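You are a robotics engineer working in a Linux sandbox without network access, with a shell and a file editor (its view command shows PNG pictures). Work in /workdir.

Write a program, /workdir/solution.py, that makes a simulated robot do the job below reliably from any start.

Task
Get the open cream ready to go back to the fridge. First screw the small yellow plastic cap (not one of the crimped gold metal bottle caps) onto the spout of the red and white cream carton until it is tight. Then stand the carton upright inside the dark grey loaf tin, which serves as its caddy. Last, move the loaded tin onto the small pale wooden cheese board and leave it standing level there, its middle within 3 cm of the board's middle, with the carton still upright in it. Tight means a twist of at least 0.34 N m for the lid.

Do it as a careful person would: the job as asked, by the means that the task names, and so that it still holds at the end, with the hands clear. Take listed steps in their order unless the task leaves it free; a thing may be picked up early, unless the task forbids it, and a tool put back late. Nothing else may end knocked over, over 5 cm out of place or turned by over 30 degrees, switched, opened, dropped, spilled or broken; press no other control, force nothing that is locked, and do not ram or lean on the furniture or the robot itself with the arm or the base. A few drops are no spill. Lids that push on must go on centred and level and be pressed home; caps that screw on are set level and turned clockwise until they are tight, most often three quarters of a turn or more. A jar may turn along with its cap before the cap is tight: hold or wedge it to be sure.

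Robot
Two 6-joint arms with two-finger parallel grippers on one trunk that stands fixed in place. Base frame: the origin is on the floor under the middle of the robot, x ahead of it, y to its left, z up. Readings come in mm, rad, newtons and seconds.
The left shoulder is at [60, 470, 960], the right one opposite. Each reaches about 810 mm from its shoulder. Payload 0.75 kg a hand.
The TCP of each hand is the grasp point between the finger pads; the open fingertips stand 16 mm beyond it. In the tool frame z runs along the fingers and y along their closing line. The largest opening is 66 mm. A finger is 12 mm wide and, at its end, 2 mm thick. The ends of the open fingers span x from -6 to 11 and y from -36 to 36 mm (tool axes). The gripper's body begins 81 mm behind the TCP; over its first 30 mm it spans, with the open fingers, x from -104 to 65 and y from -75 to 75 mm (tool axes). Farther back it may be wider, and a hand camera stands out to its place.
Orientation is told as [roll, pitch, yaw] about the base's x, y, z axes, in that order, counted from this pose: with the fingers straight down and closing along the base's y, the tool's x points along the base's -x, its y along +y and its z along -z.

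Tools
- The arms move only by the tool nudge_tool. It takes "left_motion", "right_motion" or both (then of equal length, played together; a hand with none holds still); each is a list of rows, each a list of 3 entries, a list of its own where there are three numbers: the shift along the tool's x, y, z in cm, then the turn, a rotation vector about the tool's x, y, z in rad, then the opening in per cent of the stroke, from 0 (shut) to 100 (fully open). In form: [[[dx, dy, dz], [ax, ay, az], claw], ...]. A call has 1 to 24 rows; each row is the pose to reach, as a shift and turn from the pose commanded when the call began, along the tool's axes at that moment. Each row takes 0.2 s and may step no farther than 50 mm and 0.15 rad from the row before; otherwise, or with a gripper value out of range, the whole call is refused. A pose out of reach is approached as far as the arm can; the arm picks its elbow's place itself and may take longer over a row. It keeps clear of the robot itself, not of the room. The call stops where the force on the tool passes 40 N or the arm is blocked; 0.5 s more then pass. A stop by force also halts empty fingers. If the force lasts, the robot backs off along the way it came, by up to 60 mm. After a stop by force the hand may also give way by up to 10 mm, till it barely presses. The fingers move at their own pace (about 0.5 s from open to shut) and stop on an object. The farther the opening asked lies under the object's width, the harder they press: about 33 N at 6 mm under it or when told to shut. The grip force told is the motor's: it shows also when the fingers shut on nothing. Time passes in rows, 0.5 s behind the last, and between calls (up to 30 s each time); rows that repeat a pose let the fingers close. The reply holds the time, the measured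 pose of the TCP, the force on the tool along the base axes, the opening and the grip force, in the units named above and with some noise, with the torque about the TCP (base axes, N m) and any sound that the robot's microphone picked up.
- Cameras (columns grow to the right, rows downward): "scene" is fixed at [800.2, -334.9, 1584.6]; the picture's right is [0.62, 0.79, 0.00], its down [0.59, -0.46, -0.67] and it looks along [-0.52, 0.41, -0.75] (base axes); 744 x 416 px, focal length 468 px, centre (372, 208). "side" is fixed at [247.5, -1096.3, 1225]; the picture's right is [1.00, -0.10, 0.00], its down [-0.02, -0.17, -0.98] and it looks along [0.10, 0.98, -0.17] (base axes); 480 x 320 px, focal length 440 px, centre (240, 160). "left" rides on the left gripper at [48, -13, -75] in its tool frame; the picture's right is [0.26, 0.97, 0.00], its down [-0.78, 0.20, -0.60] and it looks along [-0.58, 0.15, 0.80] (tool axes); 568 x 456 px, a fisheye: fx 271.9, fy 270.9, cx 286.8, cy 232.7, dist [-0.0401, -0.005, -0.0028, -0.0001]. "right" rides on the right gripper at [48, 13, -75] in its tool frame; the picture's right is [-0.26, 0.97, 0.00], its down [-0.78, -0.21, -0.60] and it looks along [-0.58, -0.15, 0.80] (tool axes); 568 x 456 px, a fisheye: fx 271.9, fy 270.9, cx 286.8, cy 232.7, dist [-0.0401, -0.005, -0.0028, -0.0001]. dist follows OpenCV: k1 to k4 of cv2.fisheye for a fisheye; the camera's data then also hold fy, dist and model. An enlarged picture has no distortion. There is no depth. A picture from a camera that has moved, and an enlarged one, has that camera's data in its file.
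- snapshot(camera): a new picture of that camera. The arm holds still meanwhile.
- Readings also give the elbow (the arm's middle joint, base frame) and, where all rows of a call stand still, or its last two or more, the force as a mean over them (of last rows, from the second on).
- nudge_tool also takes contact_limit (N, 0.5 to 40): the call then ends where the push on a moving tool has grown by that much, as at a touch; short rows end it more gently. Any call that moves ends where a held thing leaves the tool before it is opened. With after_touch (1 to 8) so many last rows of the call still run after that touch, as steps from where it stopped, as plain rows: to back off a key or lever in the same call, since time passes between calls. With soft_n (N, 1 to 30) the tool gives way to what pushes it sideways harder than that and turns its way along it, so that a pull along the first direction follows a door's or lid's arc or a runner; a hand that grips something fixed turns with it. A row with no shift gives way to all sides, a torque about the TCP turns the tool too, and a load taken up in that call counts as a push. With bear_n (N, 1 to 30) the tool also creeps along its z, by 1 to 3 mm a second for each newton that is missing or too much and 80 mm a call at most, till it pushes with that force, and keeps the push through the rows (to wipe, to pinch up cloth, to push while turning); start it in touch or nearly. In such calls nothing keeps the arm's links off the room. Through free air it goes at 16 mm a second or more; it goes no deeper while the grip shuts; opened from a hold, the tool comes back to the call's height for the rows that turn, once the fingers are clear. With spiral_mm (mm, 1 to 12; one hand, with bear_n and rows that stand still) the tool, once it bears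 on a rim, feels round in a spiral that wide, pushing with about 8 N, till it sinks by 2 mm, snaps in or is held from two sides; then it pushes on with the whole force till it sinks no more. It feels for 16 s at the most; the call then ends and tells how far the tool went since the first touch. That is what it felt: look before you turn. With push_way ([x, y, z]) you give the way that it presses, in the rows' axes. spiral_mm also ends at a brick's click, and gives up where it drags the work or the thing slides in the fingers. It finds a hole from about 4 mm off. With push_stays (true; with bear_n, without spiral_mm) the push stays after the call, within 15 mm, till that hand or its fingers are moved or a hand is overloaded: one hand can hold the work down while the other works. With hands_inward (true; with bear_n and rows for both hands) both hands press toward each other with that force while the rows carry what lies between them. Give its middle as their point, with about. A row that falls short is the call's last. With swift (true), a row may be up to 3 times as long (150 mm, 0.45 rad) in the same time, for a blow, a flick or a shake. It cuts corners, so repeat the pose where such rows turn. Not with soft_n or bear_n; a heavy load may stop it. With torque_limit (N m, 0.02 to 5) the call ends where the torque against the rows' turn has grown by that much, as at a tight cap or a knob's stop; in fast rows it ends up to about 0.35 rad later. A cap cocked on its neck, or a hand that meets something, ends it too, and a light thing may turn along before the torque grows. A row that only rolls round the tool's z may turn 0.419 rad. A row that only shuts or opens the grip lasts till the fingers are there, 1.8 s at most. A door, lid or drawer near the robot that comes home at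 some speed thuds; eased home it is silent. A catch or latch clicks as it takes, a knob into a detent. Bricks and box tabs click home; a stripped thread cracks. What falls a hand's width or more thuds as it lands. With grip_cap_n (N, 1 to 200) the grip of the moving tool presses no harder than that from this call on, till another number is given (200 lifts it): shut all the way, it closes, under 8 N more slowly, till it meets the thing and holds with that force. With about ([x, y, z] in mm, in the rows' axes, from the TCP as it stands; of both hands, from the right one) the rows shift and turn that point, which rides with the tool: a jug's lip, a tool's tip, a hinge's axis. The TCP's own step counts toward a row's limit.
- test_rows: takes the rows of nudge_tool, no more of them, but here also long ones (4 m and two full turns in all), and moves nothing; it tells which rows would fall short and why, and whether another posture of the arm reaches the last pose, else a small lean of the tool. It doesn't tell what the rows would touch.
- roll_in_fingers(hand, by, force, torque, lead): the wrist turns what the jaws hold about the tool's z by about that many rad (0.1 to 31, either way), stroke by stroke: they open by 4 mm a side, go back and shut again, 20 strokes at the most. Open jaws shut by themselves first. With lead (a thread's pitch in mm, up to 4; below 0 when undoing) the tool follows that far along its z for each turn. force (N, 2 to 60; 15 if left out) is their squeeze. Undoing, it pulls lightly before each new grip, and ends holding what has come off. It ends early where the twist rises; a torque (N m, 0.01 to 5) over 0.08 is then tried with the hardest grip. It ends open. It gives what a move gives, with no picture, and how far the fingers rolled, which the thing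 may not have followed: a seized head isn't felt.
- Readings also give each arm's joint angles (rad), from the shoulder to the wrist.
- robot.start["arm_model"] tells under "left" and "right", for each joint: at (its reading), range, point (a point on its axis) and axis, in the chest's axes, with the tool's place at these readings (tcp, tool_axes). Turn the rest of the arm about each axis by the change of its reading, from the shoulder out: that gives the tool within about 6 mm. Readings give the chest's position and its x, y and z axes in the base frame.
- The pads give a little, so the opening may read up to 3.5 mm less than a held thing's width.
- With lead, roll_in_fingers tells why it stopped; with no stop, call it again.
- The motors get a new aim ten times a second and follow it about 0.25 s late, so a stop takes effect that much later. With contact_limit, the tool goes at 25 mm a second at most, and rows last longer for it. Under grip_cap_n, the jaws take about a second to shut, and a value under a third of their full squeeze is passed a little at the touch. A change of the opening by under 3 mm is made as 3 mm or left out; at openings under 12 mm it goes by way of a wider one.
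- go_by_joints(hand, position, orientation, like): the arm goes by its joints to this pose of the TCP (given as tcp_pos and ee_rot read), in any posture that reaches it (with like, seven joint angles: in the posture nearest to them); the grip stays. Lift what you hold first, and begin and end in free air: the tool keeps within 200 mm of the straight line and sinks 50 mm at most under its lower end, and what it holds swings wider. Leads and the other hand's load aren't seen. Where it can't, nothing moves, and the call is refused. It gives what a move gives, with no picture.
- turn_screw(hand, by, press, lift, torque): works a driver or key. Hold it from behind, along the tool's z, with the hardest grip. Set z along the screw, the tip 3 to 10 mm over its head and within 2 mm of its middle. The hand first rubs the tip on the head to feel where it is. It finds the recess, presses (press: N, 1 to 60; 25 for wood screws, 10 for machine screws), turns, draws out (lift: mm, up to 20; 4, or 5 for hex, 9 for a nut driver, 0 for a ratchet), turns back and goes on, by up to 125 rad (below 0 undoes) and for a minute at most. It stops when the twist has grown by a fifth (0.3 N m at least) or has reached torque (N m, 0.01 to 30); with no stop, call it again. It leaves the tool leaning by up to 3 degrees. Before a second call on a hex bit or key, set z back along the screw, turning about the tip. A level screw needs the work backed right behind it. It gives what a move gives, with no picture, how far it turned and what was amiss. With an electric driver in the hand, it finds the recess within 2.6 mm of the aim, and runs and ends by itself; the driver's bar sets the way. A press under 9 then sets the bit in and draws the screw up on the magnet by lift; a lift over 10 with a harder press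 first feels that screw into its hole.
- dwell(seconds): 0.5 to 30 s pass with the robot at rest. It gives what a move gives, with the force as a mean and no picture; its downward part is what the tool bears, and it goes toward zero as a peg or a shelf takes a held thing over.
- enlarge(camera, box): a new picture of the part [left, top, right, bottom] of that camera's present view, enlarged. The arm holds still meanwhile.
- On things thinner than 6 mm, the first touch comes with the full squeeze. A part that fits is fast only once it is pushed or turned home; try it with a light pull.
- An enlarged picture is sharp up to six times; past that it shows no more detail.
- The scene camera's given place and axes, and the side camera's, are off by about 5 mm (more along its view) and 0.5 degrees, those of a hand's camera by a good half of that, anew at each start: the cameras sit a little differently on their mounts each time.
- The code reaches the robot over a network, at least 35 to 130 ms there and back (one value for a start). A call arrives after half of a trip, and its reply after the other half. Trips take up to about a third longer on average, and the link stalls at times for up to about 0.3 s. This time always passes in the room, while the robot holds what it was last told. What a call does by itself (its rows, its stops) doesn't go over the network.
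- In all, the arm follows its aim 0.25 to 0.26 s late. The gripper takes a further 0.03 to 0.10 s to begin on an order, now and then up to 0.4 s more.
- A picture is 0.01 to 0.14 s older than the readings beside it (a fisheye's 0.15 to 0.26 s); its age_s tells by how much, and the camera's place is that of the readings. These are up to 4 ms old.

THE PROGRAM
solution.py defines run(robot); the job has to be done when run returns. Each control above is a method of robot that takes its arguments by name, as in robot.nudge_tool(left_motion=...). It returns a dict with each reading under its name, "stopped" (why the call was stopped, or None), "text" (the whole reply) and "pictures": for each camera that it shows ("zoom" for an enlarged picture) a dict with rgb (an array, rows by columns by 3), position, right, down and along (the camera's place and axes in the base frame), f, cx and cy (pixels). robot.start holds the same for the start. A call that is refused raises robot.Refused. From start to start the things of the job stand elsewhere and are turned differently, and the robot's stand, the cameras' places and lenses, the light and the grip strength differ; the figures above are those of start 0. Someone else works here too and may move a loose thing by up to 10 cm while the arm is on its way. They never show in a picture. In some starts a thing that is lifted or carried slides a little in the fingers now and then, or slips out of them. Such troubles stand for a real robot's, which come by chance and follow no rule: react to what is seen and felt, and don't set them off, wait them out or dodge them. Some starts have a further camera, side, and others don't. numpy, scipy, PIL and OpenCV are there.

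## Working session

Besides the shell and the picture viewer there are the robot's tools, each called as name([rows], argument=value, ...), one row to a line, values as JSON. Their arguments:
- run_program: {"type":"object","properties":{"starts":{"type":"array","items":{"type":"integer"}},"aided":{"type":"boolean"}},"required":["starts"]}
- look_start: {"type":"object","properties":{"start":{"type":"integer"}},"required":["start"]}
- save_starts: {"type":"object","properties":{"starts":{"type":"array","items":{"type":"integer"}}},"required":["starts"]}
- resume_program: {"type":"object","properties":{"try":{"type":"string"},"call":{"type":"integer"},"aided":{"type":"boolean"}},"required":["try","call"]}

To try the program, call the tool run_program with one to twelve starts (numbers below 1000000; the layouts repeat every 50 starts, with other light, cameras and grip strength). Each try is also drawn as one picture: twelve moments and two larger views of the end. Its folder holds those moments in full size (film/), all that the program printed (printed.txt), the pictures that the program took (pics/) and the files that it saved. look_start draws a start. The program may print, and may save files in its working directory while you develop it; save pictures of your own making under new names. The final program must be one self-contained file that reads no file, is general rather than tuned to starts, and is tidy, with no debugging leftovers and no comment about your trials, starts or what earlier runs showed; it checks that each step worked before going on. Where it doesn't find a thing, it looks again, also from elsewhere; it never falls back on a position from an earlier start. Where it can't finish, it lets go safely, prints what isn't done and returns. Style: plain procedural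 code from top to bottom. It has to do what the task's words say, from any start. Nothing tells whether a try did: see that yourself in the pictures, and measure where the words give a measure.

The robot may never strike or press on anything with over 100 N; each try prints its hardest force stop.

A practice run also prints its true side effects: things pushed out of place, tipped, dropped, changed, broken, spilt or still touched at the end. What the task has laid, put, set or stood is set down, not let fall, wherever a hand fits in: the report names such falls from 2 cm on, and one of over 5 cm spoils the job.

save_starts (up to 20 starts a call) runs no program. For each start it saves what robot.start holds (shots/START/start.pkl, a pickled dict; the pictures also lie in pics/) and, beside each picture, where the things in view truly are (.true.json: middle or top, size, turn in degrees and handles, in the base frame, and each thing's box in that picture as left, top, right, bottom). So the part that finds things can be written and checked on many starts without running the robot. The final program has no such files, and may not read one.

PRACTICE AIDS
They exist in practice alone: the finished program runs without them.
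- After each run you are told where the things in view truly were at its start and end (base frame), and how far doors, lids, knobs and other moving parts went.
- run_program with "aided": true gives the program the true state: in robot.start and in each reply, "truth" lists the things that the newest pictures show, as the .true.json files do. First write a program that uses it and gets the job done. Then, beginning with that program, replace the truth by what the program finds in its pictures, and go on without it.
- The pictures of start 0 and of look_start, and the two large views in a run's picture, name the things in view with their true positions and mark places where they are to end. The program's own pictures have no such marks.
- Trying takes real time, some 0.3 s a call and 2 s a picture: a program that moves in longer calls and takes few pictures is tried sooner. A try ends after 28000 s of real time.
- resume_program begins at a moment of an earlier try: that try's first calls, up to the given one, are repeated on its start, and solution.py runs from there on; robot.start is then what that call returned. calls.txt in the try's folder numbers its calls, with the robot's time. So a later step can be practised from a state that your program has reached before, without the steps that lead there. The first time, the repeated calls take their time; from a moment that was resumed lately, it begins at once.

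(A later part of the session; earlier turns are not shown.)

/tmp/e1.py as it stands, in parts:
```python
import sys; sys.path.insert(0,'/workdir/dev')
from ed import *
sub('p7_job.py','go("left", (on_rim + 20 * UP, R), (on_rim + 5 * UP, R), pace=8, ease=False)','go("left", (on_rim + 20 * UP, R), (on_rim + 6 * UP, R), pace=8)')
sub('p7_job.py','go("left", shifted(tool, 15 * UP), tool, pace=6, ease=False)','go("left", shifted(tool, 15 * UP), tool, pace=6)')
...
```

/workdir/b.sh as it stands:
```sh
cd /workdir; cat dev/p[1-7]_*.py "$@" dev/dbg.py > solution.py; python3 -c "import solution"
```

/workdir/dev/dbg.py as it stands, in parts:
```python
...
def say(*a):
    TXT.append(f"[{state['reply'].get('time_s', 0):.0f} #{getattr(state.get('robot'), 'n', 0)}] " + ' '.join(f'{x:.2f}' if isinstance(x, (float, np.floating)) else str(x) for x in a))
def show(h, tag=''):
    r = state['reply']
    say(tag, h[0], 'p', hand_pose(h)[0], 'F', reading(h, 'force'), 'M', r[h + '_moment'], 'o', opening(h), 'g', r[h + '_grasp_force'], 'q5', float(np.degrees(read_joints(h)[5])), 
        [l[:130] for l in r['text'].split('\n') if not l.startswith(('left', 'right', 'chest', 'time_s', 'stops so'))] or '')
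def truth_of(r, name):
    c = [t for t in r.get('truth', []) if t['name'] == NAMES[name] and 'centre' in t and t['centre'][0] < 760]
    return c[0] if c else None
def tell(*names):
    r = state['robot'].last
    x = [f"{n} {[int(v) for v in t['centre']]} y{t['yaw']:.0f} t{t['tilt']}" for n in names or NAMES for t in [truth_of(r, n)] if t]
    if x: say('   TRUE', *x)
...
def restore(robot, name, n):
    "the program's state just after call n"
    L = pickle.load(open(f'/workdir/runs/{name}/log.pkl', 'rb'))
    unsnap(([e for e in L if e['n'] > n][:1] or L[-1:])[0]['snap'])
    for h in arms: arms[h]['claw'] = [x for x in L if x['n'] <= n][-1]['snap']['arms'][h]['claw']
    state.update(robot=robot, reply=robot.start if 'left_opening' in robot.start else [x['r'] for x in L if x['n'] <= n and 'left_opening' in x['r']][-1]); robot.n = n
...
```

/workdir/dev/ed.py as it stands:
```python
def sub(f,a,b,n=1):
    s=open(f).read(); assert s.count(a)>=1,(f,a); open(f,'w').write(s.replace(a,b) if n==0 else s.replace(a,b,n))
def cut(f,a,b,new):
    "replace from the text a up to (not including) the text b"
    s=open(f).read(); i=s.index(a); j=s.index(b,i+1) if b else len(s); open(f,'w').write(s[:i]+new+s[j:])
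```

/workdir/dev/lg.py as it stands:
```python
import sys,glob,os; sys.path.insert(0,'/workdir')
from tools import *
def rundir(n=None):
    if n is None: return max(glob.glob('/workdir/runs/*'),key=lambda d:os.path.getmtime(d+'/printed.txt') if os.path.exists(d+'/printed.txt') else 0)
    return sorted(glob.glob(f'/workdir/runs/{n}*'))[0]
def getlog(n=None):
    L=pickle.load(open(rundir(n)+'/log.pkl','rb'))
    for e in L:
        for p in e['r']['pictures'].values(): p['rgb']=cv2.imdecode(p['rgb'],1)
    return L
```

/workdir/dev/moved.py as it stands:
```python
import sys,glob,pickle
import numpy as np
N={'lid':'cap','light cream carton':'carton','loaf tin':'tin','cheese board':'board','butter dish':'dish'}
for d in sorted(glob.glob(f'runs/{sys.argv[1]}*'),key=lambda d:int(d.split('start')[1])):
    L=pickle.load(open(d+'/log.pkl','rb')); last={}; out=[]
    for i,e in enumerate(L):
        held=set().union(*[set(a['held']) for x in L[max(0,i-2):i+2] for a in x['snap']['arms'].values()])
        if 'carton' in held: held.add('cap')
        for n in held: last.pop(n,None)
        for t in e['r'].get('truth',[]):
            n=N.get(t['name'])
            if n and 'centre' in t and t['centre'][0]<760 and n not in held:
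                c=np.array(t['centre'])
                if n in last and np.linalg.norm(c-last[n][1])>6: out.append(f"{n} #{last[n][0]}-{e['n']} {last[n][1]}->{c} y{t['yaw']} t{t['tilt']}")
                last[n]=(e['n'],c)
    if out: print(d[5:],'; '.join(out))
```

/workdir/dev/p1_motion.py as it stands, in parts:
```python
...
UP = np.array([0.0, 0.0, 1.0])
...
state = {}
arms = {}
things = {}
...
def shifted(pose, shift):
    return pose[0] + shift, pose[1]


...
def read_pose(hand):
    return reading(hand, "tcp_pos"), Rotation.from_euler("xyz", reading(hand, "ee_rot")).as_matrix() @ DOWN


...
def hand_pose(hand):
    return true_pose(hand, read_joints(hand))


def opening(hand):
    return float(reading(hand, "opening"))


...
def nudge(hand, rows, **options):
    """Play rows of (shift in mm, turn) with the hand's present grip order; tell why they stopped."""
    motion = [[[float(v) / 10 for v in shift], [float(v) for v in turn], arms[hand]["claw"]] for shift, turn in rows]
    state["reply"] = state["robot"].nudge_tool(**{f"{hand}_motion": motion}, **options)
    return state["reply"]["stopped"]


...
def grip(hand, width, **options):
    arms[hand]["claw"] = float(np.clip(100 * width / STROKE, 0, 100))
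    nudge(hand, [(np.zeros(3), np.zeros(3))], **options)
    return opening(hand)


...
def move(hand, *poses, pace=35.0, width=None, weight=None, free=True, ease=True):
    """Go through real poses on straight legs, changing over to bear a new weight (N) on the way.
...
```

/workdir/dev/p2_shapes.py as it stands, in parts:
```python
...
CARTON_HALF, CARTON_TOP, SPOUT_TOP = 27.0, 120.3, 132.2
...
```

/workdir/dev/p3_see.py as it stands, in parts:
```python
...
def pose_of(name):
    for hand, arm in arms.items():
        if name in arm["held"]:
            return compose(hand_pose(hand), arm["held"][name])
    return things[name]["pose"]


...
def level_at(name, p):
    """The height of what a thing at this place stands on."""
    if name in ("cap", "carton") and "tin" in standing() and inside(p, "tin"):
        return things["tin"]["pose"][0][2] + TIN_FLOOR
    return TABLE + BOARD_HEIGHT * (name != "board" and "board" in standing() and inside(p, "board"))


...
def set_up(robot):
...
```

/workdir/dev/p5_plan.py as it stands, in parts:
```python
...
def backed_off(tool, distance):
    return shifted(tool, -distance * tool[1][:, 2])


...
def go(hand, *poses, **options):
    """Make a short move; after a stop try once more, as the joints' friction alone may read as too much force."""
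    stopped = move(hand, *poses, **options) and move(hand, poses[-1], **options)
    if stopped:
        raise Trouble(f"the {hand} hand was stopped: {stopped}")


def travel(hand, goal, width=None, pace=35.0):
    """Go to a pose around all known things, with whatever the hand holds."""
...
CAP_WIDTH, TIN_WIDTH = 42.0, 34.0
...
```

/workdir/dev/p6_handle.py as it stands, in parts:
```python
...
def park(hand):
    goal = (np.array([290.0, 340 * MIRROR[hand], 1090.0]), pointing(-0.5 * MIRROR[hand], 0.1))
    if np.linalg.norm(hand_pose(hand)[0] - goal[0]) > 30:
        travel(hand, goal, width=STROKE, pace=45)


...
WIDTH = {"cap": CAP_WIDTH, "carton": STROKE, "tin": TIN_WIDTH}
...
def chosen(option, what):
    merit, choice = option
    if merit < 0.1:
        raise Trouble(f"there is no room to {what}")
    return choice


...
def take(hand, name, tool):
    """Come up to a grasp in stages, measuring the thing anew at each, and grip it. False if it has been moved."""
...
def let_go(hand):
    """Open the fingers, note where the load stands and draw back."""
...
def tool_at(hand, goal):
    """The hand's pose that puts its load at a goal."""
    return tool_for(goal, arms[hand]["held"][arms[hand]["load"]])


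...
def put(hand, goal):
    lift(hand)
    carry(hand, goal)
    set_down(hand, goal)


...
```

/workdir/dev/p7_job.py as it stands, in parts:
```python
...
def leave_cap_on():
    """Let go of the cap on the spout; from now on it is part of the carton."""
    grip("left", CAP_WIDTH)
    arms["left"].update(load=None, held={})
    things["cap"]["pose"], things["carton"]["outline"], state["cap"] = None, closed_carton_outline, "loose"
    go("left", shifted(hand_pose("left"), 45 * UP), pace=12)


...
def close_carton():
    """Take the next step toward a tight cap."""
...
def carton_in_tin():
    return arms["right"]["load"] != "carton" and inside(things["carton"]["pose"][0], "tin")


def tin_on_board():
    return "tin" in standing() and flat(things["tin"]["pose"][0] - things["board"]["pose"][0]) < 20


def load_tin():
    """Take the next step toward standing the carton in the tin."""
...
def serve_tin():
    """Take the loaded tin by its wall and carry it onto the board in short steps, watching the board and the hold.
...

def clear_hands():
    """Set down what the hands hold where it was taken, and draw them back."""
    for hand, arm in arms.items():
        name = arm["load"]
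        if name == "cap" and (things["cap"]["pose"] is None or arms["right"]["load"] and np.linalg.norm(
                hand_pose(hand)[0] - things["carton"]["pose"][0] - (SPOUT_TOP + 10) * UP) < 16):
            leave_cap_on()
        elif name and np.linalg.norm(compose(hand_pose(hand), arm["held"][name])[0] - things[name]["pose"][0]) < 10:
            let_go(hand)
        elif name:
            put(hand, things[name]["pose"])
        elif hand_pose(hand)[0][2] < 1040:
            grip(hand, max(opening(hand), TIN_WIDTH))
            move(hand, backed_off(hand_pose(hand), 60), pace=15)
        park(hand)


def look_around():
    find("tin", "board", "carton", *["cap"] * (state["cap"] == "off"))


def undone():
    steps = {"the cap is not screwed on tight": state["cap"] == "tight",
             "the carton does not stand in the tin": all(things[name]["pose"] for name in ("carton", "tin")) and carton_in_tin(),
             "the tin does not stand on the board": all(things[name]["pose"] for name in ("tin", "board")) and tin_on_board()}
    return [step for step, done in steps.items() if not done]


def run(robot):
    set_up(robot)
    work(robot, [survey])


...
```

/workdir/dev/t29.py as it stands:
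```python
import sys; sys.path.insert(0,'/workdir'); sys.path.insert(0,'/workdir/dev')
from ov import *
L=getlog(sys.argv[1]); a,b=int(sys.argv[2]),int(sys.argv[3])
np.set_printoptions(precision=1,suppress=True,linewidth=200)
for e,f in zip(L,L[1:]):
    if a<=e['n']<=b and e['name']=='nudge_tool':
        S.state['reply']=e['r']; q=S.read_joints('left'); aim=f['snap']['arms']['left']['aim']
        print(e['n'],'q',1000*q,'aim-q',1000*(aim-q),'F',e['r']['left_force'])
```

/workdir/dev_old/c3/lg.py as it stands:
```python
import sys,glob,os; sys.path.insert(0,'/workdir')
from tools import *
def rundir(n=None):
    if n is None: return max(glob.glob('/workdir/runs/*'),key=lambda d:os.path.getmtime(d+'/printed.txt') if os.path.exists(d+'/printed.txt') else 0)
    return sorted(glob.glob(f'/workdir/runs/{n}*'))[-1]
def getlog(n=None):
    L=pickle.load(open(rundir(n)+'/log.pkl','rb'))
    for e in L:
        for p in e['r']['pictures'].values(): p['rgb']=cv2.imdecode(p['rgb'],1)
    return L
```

```bash
cd /workdir; cut -c1-200 runs/025_start10/trace.txt | grep -v "   turn" | sed -n '6,40p'; python3 dev/t29.py 025 56 68
```

```text
[113 #57]   load cap 0.55 moved [1.8 0.1 3.3] [0. 0. 0.] tilt [ 0.1 -0.2]
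[113 #57]   seen left carton [353.5 106.1] 34 q0.53 e[-0.5 -1.9]
[113 #57] held cap [ 3.2  0.1 20.8]
[113 #57]    TRUE cap [349, 126, 1020] y14 t0 carton [354, 108, 927] y-54 t0
[117 #59]     line up [ 0.5 -0.   2.8]
[117 #60]   load carton 0.52 moved [ 0.  -0.5  0.3] [-0.   0.   0.3] tilt [-0.3 -0.6]
[117 #60] cap from spout 1.66 0.11 along -0.29 tilt -1.34 q 0.57 axis [-0.7  0.7]
[117 #60]    TRUE cap [353, 109, 999] y15 t1 carton [354, 108, 927] y-54 t0
[120 #61]     line up [-1.2 -0.1 -1.6]
[122 #62]     line up [-0.9 -0.2 -2.7]
[124 #63]     line up [ 0.5  0.1 -2.9]
[124 #64]   load carton 0.47 moved [0.5 0.5 0.4] [-0.3  0.2 -0.3] tilt [-0.4 -0.5]
[124 #64] cap from spout 0.01 -2.86 along -0.56 tilt -1.00 q 0.42 axis [-0.7  0.7]
[124 #64]    TRUE cap [355, 107, 995] y15 t3 carton [355, 107, 927] y-54 t0
[124 #64] hover [ 352.2  108.9 1013. ] l p [ 354.1  107.1 1012.9] F [-3.3  5.7 -2. ] M [-0.41, -0.16, -0.07] o 25.80 g 32.90 q5 -164.57 
[124 #64]    TRUE cap [355, 107, 995] y15 t3 carton [355, 107, 927] y-54 t0
[126 #65] sunk 1.2 l p [ 353.7  107.5 1011.8] F [ 0.7 -3.5 12. ] M [0.41, 0.32, 0.05] o 25.80 g 32.80 q5 -164.54 
[126 #65]    TRUE cap [354, 107, 994] y15 t1 carton [355, 107, 927] y-54 t1
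[128 #67]   load carton 0.44 moved [0.  0.3 0.3] [-0.4  0.  -0.1] tilt [-0.9 -0. ]
[128 #67] cap from spout -0.31 -4.43 along -0.39 tilt -1.15 q 0.46 axis [-0.7  0.7]
[128 #67]    TRUE cap [354, 108, 994] y-31 t1 carton [354, 107, 927] y-53 t1
[149 #83]   load carton 0.42 moved [ 1.3 -1.2  1.4] [0.9 0.6 0.7] tilt [-0.5 -1.7]
[149 #83] cap from spout 0.94 -7.17 along -0.56 tilt 1.08 q 0.57 axis [-0.7  0.7]
[149 #83]    TRUE cap [354, 108, 991] y114 t0 carton [354, 108, 927] y-55 t0
[152 #85] REAL {'nudge_tool': 406, 'snapshot': 12} cpu 2.91
56 q [ -900.    303.6  1249.6    44.8  1560.3 -2849.2] aim-q [  0.1 -11.7   1.9  -0.1  -3.1  -0.1] F [-2.3, 1.6, -2.3]
58 q [ -916.6   363.   1230.5    45.7  1518.5 -2866.8] aim-q [-4.1  5.9  7.5 -0.1 -6.8 -4.2] F [1.9, -2.4, 8.9]
59 q [ -919.4   363.1  1231.5    50.2  1518.4 -2870.7] aim-q [-1.4  5.8  6.5 -1.5  6.6 -0.3] F [-0.1, 0.9, 2.1]
61 q [ -917.9   363.8  1236.     47.8  1511.8 -2871.4] aim-q [-2.9  5.1  2.   2.5  5.   0.5] F [-2.2, 3.0, 1.3]
62 q [ -920.2   366.7  1235.3    52.5  1511.5 -2873. ] aim-q [-0.5  2.2  2.7 -1.7 -0.8  2. ] F [-8.3, 10.3, -4.5]
63 q [ -920.1   367.   1235.5    53.8  1504.5 -2872.3] aim-q [-0.7  1.9  2.5 -1.8  1.9  1.3] F [-3.3, 5.7, -2.0]
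65 q [ -919.5   366.1  1240.4    52.1  1501.9 -2871.8] aim-q [-1.2 20.2 -2.3 -0.1  4.5  0.8] F [0.7, -3.5, 12.0]
66 q [ -918.5   368.3  1238.5    56.2  1502.  -2081.6] aim-q [-2.2 18.  -0.5 -4.2  4.4 10.6] F [-5.7, 7.6, 2.9]
68 q [ -918.9   369.9  1236.7    57.8  1501.9 -1794.9] aim-q [-1.8 16.4  1.3 -5.8  4.5  3.9] F [-6.1, 6.5, 3.4]
```

```bash
cd /workdir/dev; sed -i 's/(on_rim + 6 \* UP, R), pace=8)/(on_rim + 8 * UP, R), pace=8)/' /tmp/e1.py; python3 /tmp/e1.py && cat > /tmp/e2.py <<'E'
import sys; sys.path.insert(0,'/workdir/dev')
from ed import *
cut('p7_job.py','def clear_hands():','def look_around():','''def clear_hand(hand):
    """Set down what the hand holds where it was taken, and draw it back."""
    name = arms[hand]["load"]
    if name == "cap" and arms["right"]["load"] and np.linalg.norm(pose_of("cap")[0] - pose_of("carton")[0] - SPOUT_TOP * UP) < 14:
        leave_cap_on()
    elif name and np.linalg.norm(pose_of(name)[0] - things[name]["pose"][0]) < 10:
        let_go(hand)
    elif name:
        put(hand, things[name]["pose"])
    elif hand_pose(hand)[0][2] < 1040:
        grip(hand, max(opening(hand), TIN_WIDTH))
        move(hand, backed_off(hand_pose(hand), 60), pace=15)
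    park(hand)


def clear_hands():
    for hand in arms:
        clear_hand(hand)


def give_up(hand):
    """Leave nothing in the hand; if its load cannot be put back, lower it where it is till it rests."""
    try:
        clear_hand(hand)
    except (Trouble, state["robot"].Refused):
        up = read_pose(hand)[1][2]
        if arms[hand]["load"]:
            p = pose_of(arms[hand]["load"])[0]
            drop = p[2] - level_at(arms[hand]["load"], p) + 8
            nudge(hand, [(-up * drop * k / 20, np.zeros(3)) for k in range(1, 21)], contact_limit=20)
            grip(hand, WIDTH[arms[hand]["load"]])
            arms[hand].update(load=None, held={})
        nudge(hand, [(np.array([0, 0, -15.0 * k]), np.zeros(3)) for k in range(1, 6)])


''')
cut('p7_job.py','def run(robot):',None,'''def next_step():
    """Do what the state of things calls for; True once the job is seen to be done."""
    if state["cap"] != "tight":
        close_carton()
    elif not carton_in_tin():
        load_tin()
    elif not tin_on_board():
        serve_tin()
    else:
        clear_hands()
        look_around()
        return not undone()
    return False


def run(robot):
    set_up(robot)
    work(robot, [survey])


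def work(robot, chores):
    troubles = 0
    for _ in range(70):
        try:
            if chores:
                chores[0]()
                chores.pop(0)
            elif next_step():
                return print("done")
        except (Trouble, robot.Refused) as trouble:
            print("trouble:", trouble); say('TROUBLE', trouble); tell()
            chores, troubles = [clear_hands, look_around], troubles + 1
            if troubles > 8:
                break
    for hand in arms:
        give_up(hand)
    print("not done:", "; ".join(undone()) or "the result could not be checked")
''')
E
python3 /tmp/e2.py; grep -n 'things\["cap"\]\["pose"\]' p7_job.py
```

```text
100:    things["cap"]["pose"], things["carton"]["outline"], state["cap"] = None, closed_carton_outline, "loose"
133:    things["cap"]["pose"] = (things["carton"]["pose"][0] + (SPOUT_TOP + height) * UP, np.eye(3))
134:    tool = (things["cap"]["pose"][0] + 16 * UP - R[:, 0], R)
140:        things["cap"]["pose"], things["carton"]["outline"], state["cap"] = None, open_carton_outline, "off"
151:    if state["cap"] == "off" and things["cap"]["pose"] is None and arms["left"]["load"] is None:
160:        take("left", "cap", chosen(best_cap_grasp(things["cap"]["pose"], obstacles("left")), "pick up the cap"))
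```

```bash
cd /workdir/dev; cat > /tmp/e3.py <<'E'
import sys; sys.path.insert(0,'/workdir/dev')
from ed import *
sub('p7_job.py','if name == "cap" and arms["right"]["load"] and np.linalg.norm(','if name == "cap" and np.linalg.norm(')
sub('p7_job.py','''        things["cap"]["pose"], things["carton"]["outline"], state["cap"] = None, open_carton_outline, "off"
        go(''','''        things["cap"]["pose"], things["carton"]["outline"], state["cap"] = state["cap's place"], open_carton_outline, "off"
        go(''')
sub('p7_job.py','''    else:
        take("left", "cap", chosen(''','''    else:
        state["cap's place"] = things["cap"]["pose"]
        take("left", "cap", chosen(''')
E
python3 /tmp/e3.py; cd ..; sh b.sh
```

```text
(no output)
```

run_program(starts=[2,3,9,12,13,14,15,16,17,18,19,0], aided=true)

```text
start 2: the program ran to its end; ended at 437 s after 272 calls; force stops 0; side effects: cream carton tipped; picture: runs/026_start2/film.png
truly, at the start (base frame, mm): light cream carton middle [411.0, 125.0, 926.0], turned 130.0 degrees; loaf tin top [373.0, -174.0, 864.0], turned 90.0 degrees; loaf tin middle [373.0, -174.0, 895.0], turned 90.0 degrees; cheese board middle [525.0, -53.0, 872.0], turned 90.0 degrees; lid middle [420.0, 207.0, 865.0], turned 90.0 degrees; butter dish middle [650.0, 67.0, 872.0], turned 90.0 degrees
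truly, at the end (base frame, mm): light cream carton middle [411.0, 29.0, 888.0], turned -71.0 degrees; loaf tin top [373.0, -174.0, 864.0], turned 90.0 degrees; loaf tin middle [373.0, -174.0, 895.0], turned 90.0 degrees; cheese board middle [525.0, -53.0, 872.0], turned 90.0 degrees; lid middle [436.0, -30.0, 887.0], turned -157.0 degrees
trouble: the carton is not in the right hand
trouble: the carton was not found
trouble: the carton was not found
trouble: the carton was not found
trouble: the carton was not found
trouble: the carton was not found
trouble: the carton was not found
trouble: the carton was not found
trouble: the carton was not found
not done: the carton does not stand in the tin; the tin does not stand on the board

start 3: the program ran to its end; ended at 198 s after 124 calls; force stops 0; side effects: none; picture: runs/026_start3/film.png
truly, at the start (base frame, mm): light cream carton middle [502.0, 252.0, 926.0], turned 45.0 degrees; loaf tin top [374.0, -36.0, 864.0], turned 90.0 degrees; loaf tin middle [374.0, -36.0, 895.0], turned 90.0 degrees; cheese board middle [525.0, 7.0, 872.0], turned 90.0 degrees; lid middle [420.0, 267.0, 865.0], turned 90.0 degrees
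truly, at the end (base frame, mm): light cream carton middle [517.0, -46.0, 955.0], turned 0.0 degrees; loaf tin top [525.0, 9.0, 889.0], turned 89.0 degrees; loaf tin middle [525.0, 9.0, 920.0], turned 89.0 degrees; cheese board middle [525.0, 7.0, 872.0], turned 90.0 degrees; lid middle [517.0, -46.0, 1020.0], turned -20.0 degrees
done

start 9: the program ran to its end; ended at 229 s after 149 calls; force stops 0; side effects: none; picture: runs/026_start9/film.png
truly, at the start (base frame, mm): light cream carton middle [532.0, 307.0, 926.0], turned 124.0 degrees; loaf tin top [376.0, 116.0, 864.0], turned 90.0 degrees; loaf tin middle [376.0, 116.0, 895.0], turned 90.0 degrees; cheese board middle [525.0, 38.0, 872.0], turned 90.0 degrees; lid middle [420.0, 298.0, 865.0], turned 90.0 degrees; endive leaf middle [665.0, -102.0, 865.0], turned -166.0 degrees; endive leaf middle [670.0, 20.0, 865.0], turned 148.0 degrees
truly, at the end (base frame, mm): light cream carton middle [522.0, 96.0, 955.0], turned 53.0 degrees; loaf tin top [526.0, 39.0, 889.0], turned 90.0 degrees; loaf tin middle [526.0, 39.0, 920.0], turned 90.0 degrees; cheese board middle [525.0, 38.0, 872.0], turned 90.0 degrees; lid middle [522.0, 96.0, 1020.0], turned -101.0 degrees
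done

start 12: the program ran to its end; ended at 255 s after 168 calls; force stops 11, the hardest at 40 N; side effects: none; picture: runs/026_start12/film.png
truly, at the start (base frame, mm): light cream carton middle [393.0, 64.0, 926.0], turned -143.0 degrees; loaf tin top [347.0, -123.0, 864.0], turned 90.0 degrees; loaf tin middle [347.0, -123.0, 895.0], turned 90.0 degrees; cheese board middle [525.0, -10.0, 872.0], turned 90.0 degrees; lid middle [420.0, 250.0, 865.0], turned 90.0 degrees; butter dish middle [650.0, 110.0, 872.0], turned 90.0 degrees
truly, at the end (base frame, mm): light cream carton middle [533.0, -55.0, 955.0], turned 170.0 degrees; loaf tin top [547.0, -4.0, 889.0], turned 91.0 degrees; loaf tin middle [547.0, -4.0, 920.0], turned 91.0 degrees; cheese board middle [546.0, -8.0, 872.0], turned 91.0 degrees; lid middle [533.0, -55.0, 1020.0], turned -66.0 degrees
trouble: the left hand was stopped: stopped in row 8 (left hand): the force on the tool passed its limit at 40 N (the readings are from after the stop); the commanded pose is now the measured one
done

start 13: the program ran to its end; ended at 445 s after 270 calls; force stops 0; side effects: none; picture: runs/026_start13/film.png
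truly, at the start (base frame, mm): light cream carton middle [438.0, 99.0, 926.0], turned 24.0 degrees; loaf tin top [349.0, -192.0, 864.0], turned 90.0 degrees; loaf tin middle [349.0, -192.0, 895.0], turned 90.0 degrees; cheese board middle [498.0, -90.0, 872.0], turned 90.0 degrees; kitchen scale tare button middle [615.0, 756.0, 879.0], slid to -0.0 (shut 0.0, open 2.0); kitchen scale middle [670.0, 670.0, 869.0], turned 180.0 degrees; lid middle [393.0, 170.0, 865.0], turned 90.0 degrees
truly, at the end (base frame, mm): light cream carton middle [490.0, -31.0, 955.0], turned 1.0 degrees; loaf tin top [496.0, -85.0, 889.0], turned 91.0 degrees; loaf tin middle [496.0, -85.0, 920.0], turned 91.0 degrees; cheese board middle [498.0, -90.0, 872.0], turned 90.0 degrees; lid middle [490.0, -31.0, 1020.0], turned -142.0 degrees
truly, parts that move: kitchen scale tare button slides from 0 (shut) to 2 (open) mm: -0 at the start, -0 to -0 on the way, -0 at the end
trouble: the cap does not take the thread
trouble: the carton is not in the right hand
done

start 14: the program ran to its end; ended at 223 s after 139 calls; force stops 0; side effects: none; picture: runs/026_start14/film.png
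truly, at the start (base frame, mm): light cream carton middle [335.0, 43.0, 926.0], turned 80.0 degrees; loaf tin top [355.0, -142.0, 864.0], turned 90.0 degrees; loaf tin middle [355.0, -142.0, 895.0], turned 90.0 degrees; cheese board middle [525.0, -66.0, 872.0], turned 90.0 degrees; lid middle [420.0, 194.0, 865.0], turned 90.0 degrees; endive leaf middle [665.0, -206.0, 865.0], turned -166.0 degrees; endive leaf middle [670.0, -84.0, 865.0], turned 148.0 degrees
truly, at the end (base frame, mm): light cream carton middle [515.0, -9.0, 955.0], turned 90.0 degrees; loaf tin top [524.0, -64.0, 889.0], turned 89.0 degrees; loaf tin middle [524.0, -64.0, 920.0], turned 89.0 degrees; cheese board middle [525.0, -66.0, 872.0], turned 90.0 degrees; lid middle [515.0, -9.0, 1020.0], turned -114.0 degrees
done

start 15: the program ran to its end; ended at 234 s after 138 calls; force stops 0; side effects: none; picture: runs/026_start15/film.png
truly, at the start (base frame, mm): light cream carton middle [392.0, 126.0, 926.0], turned 107.0 degrees; loaf tin top [360.0, -82.0, 864.0], turned 90.0 degrees; loaf tin middle [360.0, -82.0, 895.0], turned 90.0 degrees; cheese board middle [525.0, -39.0, 872.0], turned 90.0 degrees; lid middle [420.0, 221.0, 865.0], turned 90.0 degrees
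truly, at the end (base frame, mm): light cream carton middle [521.0, 16.0, 955.0], turned 90.0 degrees; loaf tin top [529.0, -39.0, 889.0], turned 90.0 degrees; loaf tin middle [529.0, -39.0, 920.0], turned 90.0 degrees; cheese board middle [525.0, -39.0, 872.0], turned 90.0 degrees; lid middle [521.0, 16.0, 1020.0], turned -88.0 degrees
trouble: the carton is not in the right hand
done

start 16: the program ran to its end; ended at 317 s after 192 calls; force stops 0; side effects: none; picture: runs/026_start16/film.png
truly, at the start (base frame, mm): light cream carton middle [517.0, 284.0, 926.0], turned -4.0 degrees; loaf tin top [377.0, -51.0, 864.0], turned 90.0 degrees; loaf tin middle [377.0, -51.0, 895.0], turned 90.0 degrees; cheese board middle [525.0, 33.0, 872.0], turned 90.0 degrees; lid middle [420.0, 293.0, 865.0], turned 90.0 degrees; butter dish middle [650.0, 153.0, 872.0], turned 90.0 degrees; endive leaf middle [665.0, -107.0, 865.0], turned -166.0 degrees; endive leaf middle [670.0, 15.0, 865.0], turned 148.0 degrees
truly, at the end (base frame, mm): light cream carton middle [512.0, -23.0, 955.0], turned -90.0 degrees; loaf tin top [526.0, 27.0, 889.0], turned 88.0 degrees; loaf tin middle [526.0, 27.0, 920.0], turned 88.0 degrees; cheese board middle [525.0, 33.0, 872.0], turned 90.0 degrees; lid middle [512.0, -23.0, 1020.0], turned 79.0 degrees
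done

start 17: the program ran to its end; ended at 232 s after 152 calls; force stops 0; side effects: none; picture: runs/026_start17/film.png
truly, at the start (base frame, mm): light cream carton middle [496.0, 109.0, 926.0], turned 137.0 degrees; loaf tin top [354.0, -233.0, 864.0], turned 90.0 degrees; loaf tin middle [354.0, -233.0, 895.0], turned 90.0 degrees; cheese board middle [525.0, -62.0, 872.0], turned 90.0 degrees; kitchen scale tare button middle [615.0, 756.0, 879.0], slid to -0.0 (shut 0.0, open 2.0); kitchen scale middle [670.0, 670.0, 869.0], turned 180.0 degrees
truly, at the end (base frame, mm): light cream carton middle [512.0, -2.0, 955.0], turned 92.0 degrees; loaf tin top [526.0, -59.0, 889.0], turned 91.0 degrees; loaf tin middle [526.0, -59.0, 920.0], turned 91.0 degrees; cheese board middle [525.0, -62.0, 872.0], turned 90.0 degrees; lid middle [512.0, -2.0, 1020.0], turned 170.0 degrees
truly, parts that move: kitchen scale tare button slides from 0 (shut) to 2 (open) mm: -0 at the start, -0 to -0 on the way, -0 at the end
done

start 18: the program ran to its end; ended at 447 s after 276 calls; force stops 0; side effects: cream carton tipped; cream carton was dropped, not set down; picture: runs/026_start18/film.png
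truly, at the start (base frame, mm): light cream carton middle [503.0, 216.0, 926.0], turned -124.0 degrees; loaf tin top [359.0, -208.0, 864.0], turned 90.0 degrees; loaf tin middle [359.0, -208.0, 895.0], turned 90.0 degrees; cheese board middle [525.0, -91.0, 872.0], turned 90.0 degrees; kitchen scale tare button middle [615.0, 706.0, 879.0], slid to -0.0 (shut 0.0, open 2.0); lid middle [420.0, 169.0, 865.0], turned 90.0 degrees; kitchen scale middle [670.0, 620.0, 869.0], turned 180.0 degrees
truly, at the end (base frame, mm): light cream carton middle [327.0, 192.0, 28.0], turned 65.0 degrees; loaf tin top [359.0, -208.0, 864.0], turned 90.0 degrees; loaf tin middle [359.0, -208.0, 895.0], turned 90.0 degrees; cheese board middle [525.0, -91.0, 872.0], turned 90.0 degrees
truly, parts that move: kitchen scale tare button slides from 0 (shut) to 2 (open) mm: -0 at the start, -0 to -0 on the way, -0 at the end
trouble: the carton is not in the right hand
trouble: the carton was not found
trouble: the carton was not found
trouble: the carton was not found
trouble: the carton was not found
trouble: the carton was not found
trouble: the carton was not found
trouble: the carton was not found
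trouble: the carton was not found
not done: the carton does not stand in the tin; the tin does not stand on the board

start 19: the program ran to its end; ended at 296 s after 181 calls; force stops 0; side effects: none; picture: runs/026_start19/film.png
truly, at the start (base frame, mm): light cream carton middle [544.0, 23.0, 926.0], turned -161.0 degrees; loaf tin top [396.0, -180.0, 864.0], turned 90.0 degrees; loaf tin middle [396.0, -180.0, 895.0], turned 90.0 degrees; cheese board middle [541.0, -140.0, 872.0], turned 90.0 degrees; lid middle [436.0, 120.0, 865.0], turned 90.0 degrees; kitchen scale tare button middle [665.0, 706.0, 879.0], slid to -0.0 (shut 0.0, open 2.0); kitchen scale middle [720.0, 620.0, 869.0], turned -180.0 degrees
truly, at the end (base frame, mm): light cream carton middle [544.0, 23.0, 926.0], turned -161.0 degrees; loaf tin top [396.0, -180.0, 864.0], turned 90.0 degrees; loaf tin middle [396.0, -180.0, 895.0], turned 90.0 degrees; cheese board middle [541.0, -140.0, 872.0], turned 90.0 degrees; lid middle [423.0, 286.0, 865.0], turned 106.0 degrees
truly, parts that move: kitchen scale tare button slides from 0 (shut) to 2 (open) mm: -0 at the start, -0 to -0 on the way, -0 at the end
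trouble: the board was not found
trouble: the board was not found
trouble: the board was not found
trouble: the board was not found
trouble: the board was not found
trouble: the board was not found
trouble: there is no room to take the carton from above
trouble: there is no room to take the carton from above
trouble: there is no room to take the carton from above
not done: the cap is not screwed on tight; the carton does not stand in the tin; the tin does not stand on the board

start 0: the program ran to its end; ended at 236 s after 152 calls; force stops 0; side effects: none; picture: runs/026_start0/film.png
truly, at the start (base frame, mm): light cream carton middle [491.0, 131.0, 926.0], turned 67.0 degrees; loaf tin top [359.0, -64.0, 864.0], turned 90.0 degrees; loaf tin middle [359.0, -64.0, 895.0], turned 90.0 degrees; cheese board middle [525.0, -41.0, 872.0], turned 90.0 degrees; lid middle [420.0, 219.0, 865.0], turned 90.0 degrees; butter dish middle [650.0, 79.0, 872.0], turned 90.0 degrees
truly, at the end (base frame, mm): light cream carton middle [542.0, 5.0, 955.0], turned -12.0 degrees; loaf tin top [529.0, -50.0, 889.0], turned 88.0 degrees; loaf tin middle [529.0, -50.0, 920.0], turned 88.0 degrees; cheese board middle [525.0, -41.0, 872.0], turned 90.0 degrees
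done
```

```bash
cd /workdir; python3 dev/sum.py 026; python3 dev/moved.py 026
```

```text
026_start0 Fmax 22: #15 take carton; #30 take carton; #43 take cap; (2.3,5.5 q0.28); (-0.5,6.0 q0.39); (-1.2,-3.5 q0.31); (1.2,-6.6 q0.42); #84 carton q0.6 d[-4,0,3] r[0,1,0]; #102 take tin; #105 tin q0.25 d[0,0,0] r[0,0,0]; #107 hangs from rim [ 395.2 -134.6  896.6]; #121 take tin; #124 tin q0.21 d[0,0,0] r[0,0,0]; #127 tin q0.2 d[0,0,0] r[0,0,0]; #130 tin q0.17 d[0,0,0] r[0,0,0]; #133 tin q0.29 d[5,0,6] r[1,3,-1]; #136 tin q0.35 d[4,2,2] r[-1,3,-1]
026_start2 Fmax 22: #13 take carton; #28 take carton; #36 take cap; (1.4,4.9 q0.3); (0.8,4.8 q0.39); (-2.2,6.5 q0.49); (0.1,-4.7 q0.33); (0.6,-7.4 q0.48); #78 STOPPED stopped in row 9 (right hand): the held thing left the tool; t; #78 TROUBLE the carton is not in the right hand; #104 TROUBLE the carton was not found; #128 TROUBLE the carton was not found; #152 TROUBLE the carton was not found; #176 TROUBLE the carton was not found; #200 TROUBLE the carton was not found; #224 TROUBLE the carton was not found; #248 TROUBLE the carton was not found; #272 TROUBLE the carton was not found
026_start3 Fmax 18: #13 take carton; #28 take carton; #36 take cap; (1.6,8.2 q0.41); (-1.5,8.2 q0.33); (0.5,9.0 q0.37); (-0.5,-4.1 q0.35); (0.2,-6.3 q0.5); #91 take tin
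026_start9 Fmax 20: #16 take tin; #31 take carton; #45 carton err [5.5 7.4]; #46 take carton; #54 take cap; (2.6,3.3 q0.5); (-0.2,2.9 q0.41); (-1.1,-5.2 q0.4); (0.5,-7.3 q0.58); #92 carton q0.58 d[-4,1,1] r[0,-1,0]; #109 take tin; #112 tin q0.64 d[2,1,0] r[0,0,-3]
026_start12 Fmax 26: #13 take carton; #28 take carton; #36 take cap; (-1.1,4.8 q0.28); (0.3,5.6 q0.27); (-1.9,-4.2 q0.47); (0.5,-6.5 q0.41); #88 take tin; #91 tin q0.33 d[5,-2,0] r[0,3,2]; #94 tin q0.23 d[0,0,0] r[0,0,0]; #96 STOPPED stopped in row 5 (left hand): the force on the tool passed its; #100 STOPPED stopped in row 4 (left hand): the force on the tool passed its; #101 STOPPED stopped in row 7 (left hand): the force on the tool passed its; #105 STOPPED stopped in row 6 (left hand): the force on the tool passed its; #106 STOPPED stopped in row 8 (left hand): the force on the tool passed its; #107 STOPPED stopped in row 8 (left hand): the force on the tool passed its; #107 TROUBLE the left hand was stopped: stopped in row 8 (left hand): the f; #124 take tin; #127 tin q0.36 d[5,-1,-3] r[0,2,2]; #132 STOPPED stopped in row 4 (left hand): the force on the tool passed its; #136 STOPPED stopped in row 3 (left hand): the force on the tool passed its; #140 STOPPED stopped in row 5 (left hand): the force on the tool passed its; #141 STOPPED stopped in row 7 (left hand): the force on the tool passed its; #145 STOPPED stopped in row 6 (left hand): the force on the tool passed its; #167 board err [13.3  0.7]
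026_start13 Fmax 20: #13 take carton; #28 take carton; #36 take cap; (2.5,7.7 q0.38); (-0.3,7.5 q0.38); (-1.7,-0.2 q0.36); (1.5,5.3 q0.33); (0.2,6.4 q0.37); (-1.9,1.0 q0.23); (1.7,5.6 q0.45); (-0.2,6.7 q0.4); (3.1,1.6 q0.32); (1.9,8.3 q0.33); (-0.0,8.4 q0.46); (-1.2,0.1 q0.27); (1.3,9.1 q0.46); (1.0,7.5 q0.33); (-0.1,8.5 q0.36); (-1.5,-2.2 q0.31); (2.9,7.7 q0.45); (1.3,8.6 q0.32); (0.5,8.9 q0.25); (-2.0,1.4 q0.35); #142 TROUBLE the cap does not take the thread; #163 take carton; #171 take cap; (2.1,5.8 q0.46); (0.4,4.5 q0.47); (-0.7,-4.4 q0.34); (0.0,-6.4 q0.44); #207 STOPPED stopped in row 7 (right hand): the held thing left the tool; t; #207 TROUBLE the carton is not in the right hand; #219 take carton; #239 take tin; #242 tin q0.14 d[0,0,0] r[0,0,0]; #245 tin q0.11 d[0,0,0] r[0,0,0]; #248 tin q0.1 d[0,0,0] r[0,0,0]; #251 tin q0.11 d[0,0,0] r[0,0,0]; #254 tin q0.13 d[0,0,0] r[0,0,0]; #257 tin q0.12 d[0,0,0] r[0,0,0]; #260 tin q0.13 d[0,0,0] r[0,0,0]; #269 board err [11.1  1.3]
026_start14 Fmax 19: #13 take carton; #16 carton q0.34 d[0,1,6] r[0,0,0]; #28 take carton; #36 take cap; (1.7,5.0 q0.46); (-0.8,5.7 q0.48); (-1.7,6.4 q0.48); (0.4,-5.0 q0.39); (0.7,-7.1 q0.52); #92 take tin; #95 tin q0.22 d[0,0,0] r[0,0,0]; #95 hangs from rim [ 360.9 -137.3  866.6]; #108 take tin
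026_start15 Fmax 23: #13 take carton; #28 take carton; #36 take cap; (1.2,3.9 q0.43); (1.0,4.1 q0.43); (-0.5,4.8 q0.4); (-0.2,-4.8 q0.37); (0.4,-7.2 q0.54); #76 STOPPED stopped in row 6 (right hand): the held thing left the tool; t; #76 TROUBLE the carton is not in the right hand; #86 take carton; #107 take tin; #110 tin q0.13 d[0,0,0] r[0,0,0]; #113 tin q0.13 d[0,0,0] r[0,0,0]; #116 tin q0.13 d[0,0,0] r[0,0,0]; #119 tin q0.22 d[0,0,0] r[0,0,0]; #122 tin q0.15 d[0,0,0] r[0,0,0]; #125 tin q0.1 d[0,0,0] r[0,0,0]
026_start16 Fmax 22: #13 take carton; #28 take carton; #36 take cap; (0.8,4.3 q0.39); (0.2,5.2 q0.36); (-6.0,-0.5 q0.53); (1.5,1.2 q0.5); (0.9,1.2 q0.46); (0.3,1.7 q0.51); (-2.4,-0.8 q0.4); (3.6,6.2 q0.55); (-0.9,5.5 q0.35); (0.1,6.2 q0.31); (-0.7,-4.0 q0.39); (0.4,-4.8 q0.68); #123 take cap; (0.7,-7.4 q0.5); #158 take tin; #161 tin q0.24 d[0,0,0] r[0,0,0]; #164 tin q0.23 d[0,0,0] r[0,0,0]; #167 tin q0.25 d[0,0,0] r[0,0,0]; #170 tin q0.25 d[0,0,0] r[0,0,0]; #173 tin q0.24 d[0,0,0] r[0,0,0]; #176 tin q0.24 d[0,0,0] r[0,0,0]; #179 tin q0.2 d[0,0,0] r[0,0,0]
026_start17 Fmax 25: #13 take carton; #28 take carton; #36 take cap; (1.6,4.6 q0.38); (-1.1,4.8 q0.38); (-2.2,5.1 q0.39); (0.8,1.8 q0.33); (1.4,7.3 q0.35); (-0.1,7.7 q0.38); (-0.5,-4.4 q0.35); (0.5,-7.6 q0.51); #96 carton q0.56 d[-6,2,4] r[-1,0,-1]; #111 take tin; #114 tin q0.12 d[0,0,0] r[0,0,0]; #117 tin q0.13 d[0,0,0] r[0,0,0]; #120 tin q0.14 d[0,0,0] r[0,0,0]; #123 tin q0.12 d[0,0,0] r[0,0,0]; #126 tin q0.15 d[0,0,0] r[0,0,0]; #129 tin q0.13 d[0,0,0] r[0,0,0]; #132 tin q0.14 d[0,0,0] r[0,0,0]; #135 tin q0.19 d[0,0,0] r[0,0,0]; #139 tin q0.15 d[0,0,0] r[0,0,0]; #151 board err [12.2  3.3]
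026_start18 Fmax 19: #13 take carton; #28 take carton; #36 take cap; (-0.4,5.7 q0.35); (-1.8,-1.4 q0.41); (1.3,6.3 q0.39); (-0.3,6.7 q0.4); (-0.2,-4.1 q0.43); (0.3,-6.9 q0.36); #82 STOPPED stopped in row 8 (right hand): the held thing left the tool; t; #82 TROUBLE the carton is not in the right hand; #108 TROUBLE the carton was not found; #132 TROUBLE the carton was not found; #156 TROUBLE the carton was not found; #180 TROUBLE the carton was not found; #204 TROUBLE the carton was not found; #228 TROUBLE the carton was not found; #252 TROUBLE the carton was not found; #276 TROUBLE the carton was not found
026_start19 Fmax 21: #32 TROUBLE the board was not found; #55 TROUBLE the board was not found; #78 TROUBLE the board was not found; #101 TROUBLE the board was not found; #124 TROUBLE the board was not found; #147 TROUBLE the board was not found; #166 take cap; #174 TROUBLE there is no room to take the carton from above; #179 TROUBLE there is no room to take the carton from above; #181 TROUBLE there is no room to take the carton from above
026_start0 tin #24-25 [359. -64. 895.]->[ 389. -138.  895.] y90.0 t0
026_start9 tin #40-41 [ 378. -127.  895.]->[ 383. -141.  895.] y90.0 t0; tin #41-42 [ 383. -141.  895.]->[ 402. -198.  895.] y90.0 t0
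```

```bash
cd /workdir; cat > dev/t30.py <<'E'
import sys; sys.path.insert(0,'/workdir'); sys.path.insert(0,'/workdir/dev')
from ov import *
np.set_printoptions(precision=1,suppress=True,linewidth=200)
for run in sys.argv[1:]:
    L=getlog(run)
    for i,e in enumerate(L):
        if 'left the tool' in str(e['r'].get('stopped')):
            print(run,e['n'],e['r']['stopped'][:200], '|',[l for l in e['r']['text'].split('\n') if 'sound' in l or 'thud' in l])
            h='right' if 'right_motion' in e['kw'] else 'left'
            pr=[x['r'] for x in L[:i] if 'left_opening' in x['r']][-1]; S.state['reply']=pr; p0,R0=S.read_pose(h)
            print('  from',p0,'open',pr[h+'_opening'],pr[h+'_grasp_force'],'to',e['r'][h+'_tcp_pos'],e['r'][h+'_opening'],e['r'][h+'_grasp_force'])
            print('  rows',[tuple(int(v) for v in R0@(10*np.array(r[0]))) for r in e['kw'][h+'_motion']])
            for x in L[i-1:i+3]:
                t=S.truth_of(x['r'],'carton')
                if t: print('  ',x['n'],t['centre'],t['yaw'],t['tilt'])
E
python3 dev/t30.py 026_start2 026_start13 026_start15 026_start18
```

```text
026_start2 78 stopped in row 9 (right hand): the held thing left the tool; the commanded pose is now the measured one | []
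  from [341.1 128.7 953.5] open 53.7 13.8 to [341.8, 82.9, 1043.5] 7.8 0.0
  rows [(1, 0, 14), (2, 0, 31), (2, -1, 48), (3, -1, 65), (4, -2, 82), (4, -2, 91), (4, -13, 86), (1, -31, 86), (1, -50, 85), (1, -69, 85), (1, -88, 85), (5, -109, 85), (5, -128, 85), (5, -147, 85), (4, -167, 83), (4, -187, 83), (4, -206, 83), (4, -225, 82), (4, -235, 82), (4, -235, 82), (3, -230, 77)]
   77 [371.0, 121.0, 933.0] 119.0 1
   78 [411.0, 29.0, 888.0] -71.0 91
   79 [411.0, 29.0, 888.0] -71.0 91
   80 [411.0, 29.0, 888.0] -71.0 91
026_start13 207 stopped in row 7 (right hand): the held thing left the tool; the commanded pose is now the measured one | []
  from [308.4  83.7 958.9] open 53.5 13.1 to [310.4, 77.9, 1047.7] 34.7 0.1
  rows [(1, 0, 18), (1, 0, 37), (2, 0, 57), (3, -1, 76), (3, -1, 86), (6, -13, 82), (6, -32, 82), (7, -51, 81), (8, -70, 81), (9, -89, 81), (10, -108, 80), (11, -127, 80), (12, -146, 80), (13, -165, 80), (14, -184, 79), (15, -204, 77), (15, -214, 77), (15, -214, 77), (15, -209, 73)]
   206 [330.0, 81.0, 941.0] 16.0 1
   207 [331.0, 81.0, 926.0] 17.0 0
   208 [331.0, 81.0, 926.0] 17.0 0
   209 [331.0, 81.0, 926.0] 17.0 0
026_start15 76 stopped in row 6 (right hand): the held thing left the tool; the commanded pose is now the measured one | []
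  from [370.  105.  956.8] open 53.6 15.2 to [369.3, 103.7, 1038.1] 21.4 0.1
  rows [(1, 0, 13), (0, 0, 29), (0, 0, 44), (0, -1, 60), (0, -1, 75), (0, -1, 83), (0, -13, 80), (0, -32, 80), (-1, -52, 81), (0, -73, 81), (0, -93, 81), (-2, -112, 82), (-3, -132, 82), (-4, -152, 80), (-5, -162, 80), (-5, -162, 80), (-6, -157, 74)]
   75 [354.0, 135.0, 935.0] 112.0 2
   76 [359.0, 130.0, 926.0] 104.0 0
   77 [359.0, 130.0, 926.0] 104.0 0
   78 [359.0, 130.0, 926.0] 104.0 0
026_start18 82 stopped in row 8 (right hand): the held thing left the tool; the commanded pose is now the measured one | ['heard: thud, thud']
  from [348.   78.6 959. ] open 53.7 15.7 to [347.2, 50.6, 1042.7] 24.1 0.1
  rows [(0, 1, 15), (0, 0, 31), (0, 0, 47), (0, 0, 63), (0, 0, 79), (1, -1, 86), (-1, -12, 81), (-1, -32, 82), (-1, -52, 82), (-1, -72, 82), (-1, -91, 82), (-1, -111, 83), (-2, -131, 83), (-2, -151, 83), (-2, -170, 83), (-2, -190, 84), (0, -212, 84), (0, -231, 84), (0, -241, 84), (0, -241, 84), (0, -236, 80)]
   81 [347.0, 94.0, 936.0] -132.0 1
   82 [310.0, 198.0, 32.0] -18.0 91
   83 [327.0, 192.0, 28.0] 65.0 91
   84 [327.0, 192.0, 28.0] 65.0 91
```

View /workdir/runs/026_start2/film.png

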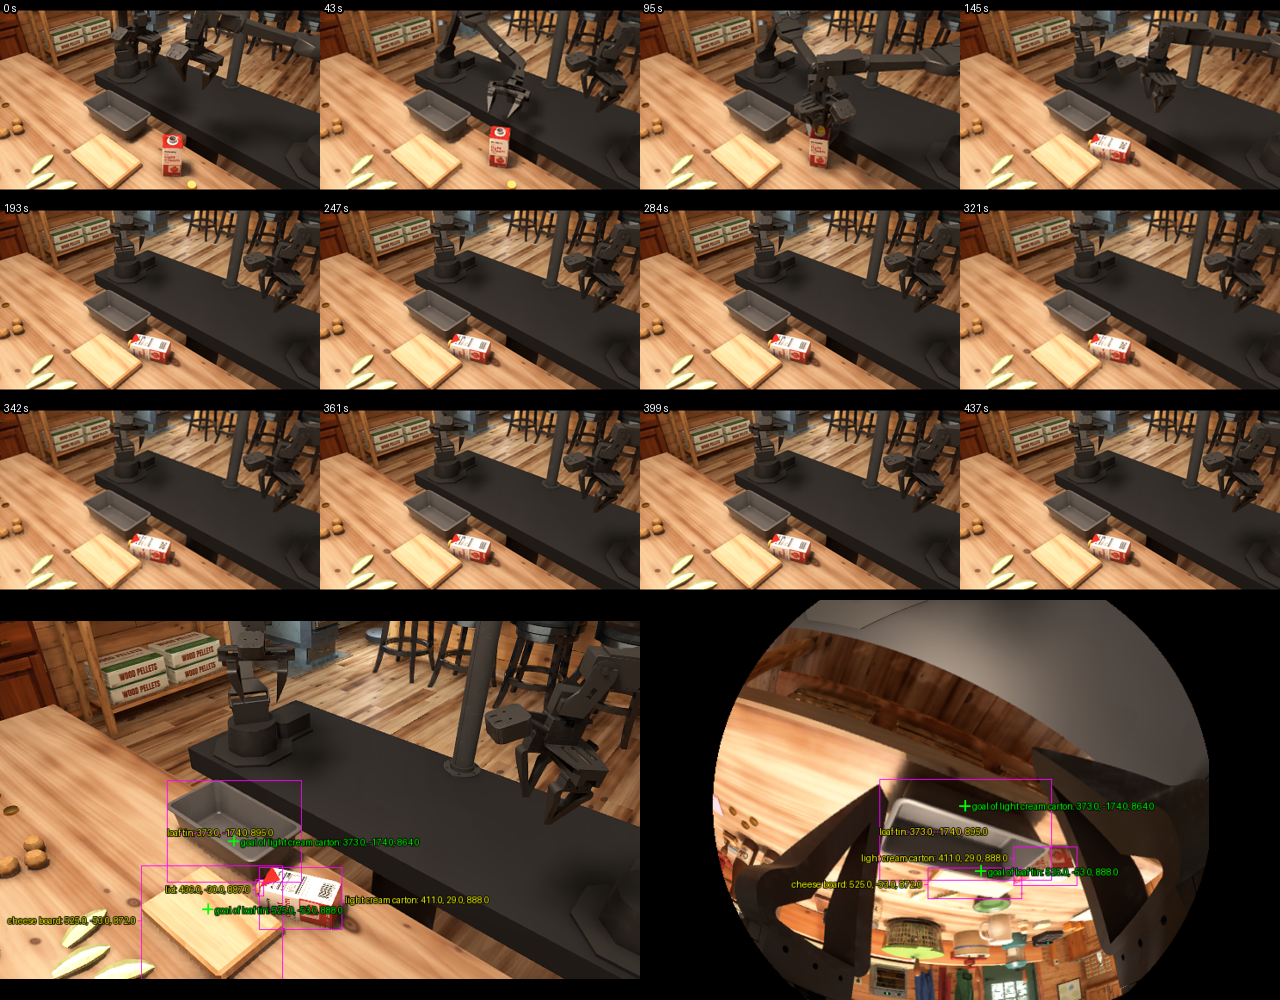

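```bash
cd /workdir; cat > dev/x10.py <<'E'


def carry(hand, goal, clearance=16.0):
    travel(hand, shifted(tool_at(hand, goal), clearance * UP), pace=7)
    show(hand, f'over {tool_at(hand, goal)[0] + clearance * UP}'); tell()


def run(robot):
    restore(robot, '026_start2', 75)
    try:
        load_tin()
    finally:
        show('right', 'end'); tell()
E
sh b.sh dev/x10.py; sed -n 73,79p runs/026_start2/calls.txt; sed -n 77,83p runs/026_start18/calls.txt; grep -n "#7[3-8]" runs/026_start2/trace.txt | cut -c1-160
```

```text
73 116.1 s nudge_tool
74 118.0 s nudge_tool
75 122.2 s nudge_tool
76 123.8 s nudge_tool
77 123.8 s snapshot
78 128.3 s nudge_tool
79 133.8 s nudge_tool
77 128.4 s nudge_tool
78 130.4 s nudge_tool
79 135.0 s nudge_tool
80 136.6 s nudge_tool
81 136.6 s snapshot
82 140.4 s nudge_tool
83 145.8 s nudge_tool
86:[124 #76] lifted r p [359.8 117.7 952. ] F [-0.3  0.  -7.1] M [-0.08, -0.21, -0.31] o 53.70 g 13.80 q5 -75.84 
87:[124 #76]    TRUE carton [371, 121, 933] y119 t1
88:[124 #77]   load carton 0.48 moved [-0.2  0.1  0. ] [-0.5  0.1  0.2] tilt [0.1 0.5]
89:[124 #78] STOPPED stopped in row 9 (right hand): the held thing left the tool; the commanded pose is now the measured one
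90:[128 #78] TROUBLE the carton is not in the right hand
91:[128 #78]    TRUE cap [436, -30, 887] y-157 t91 carton [411, 29, 888] y-71 t91 tin [373, -174, 895] y90 t0 board [525, -53, 872] y90 t0
```

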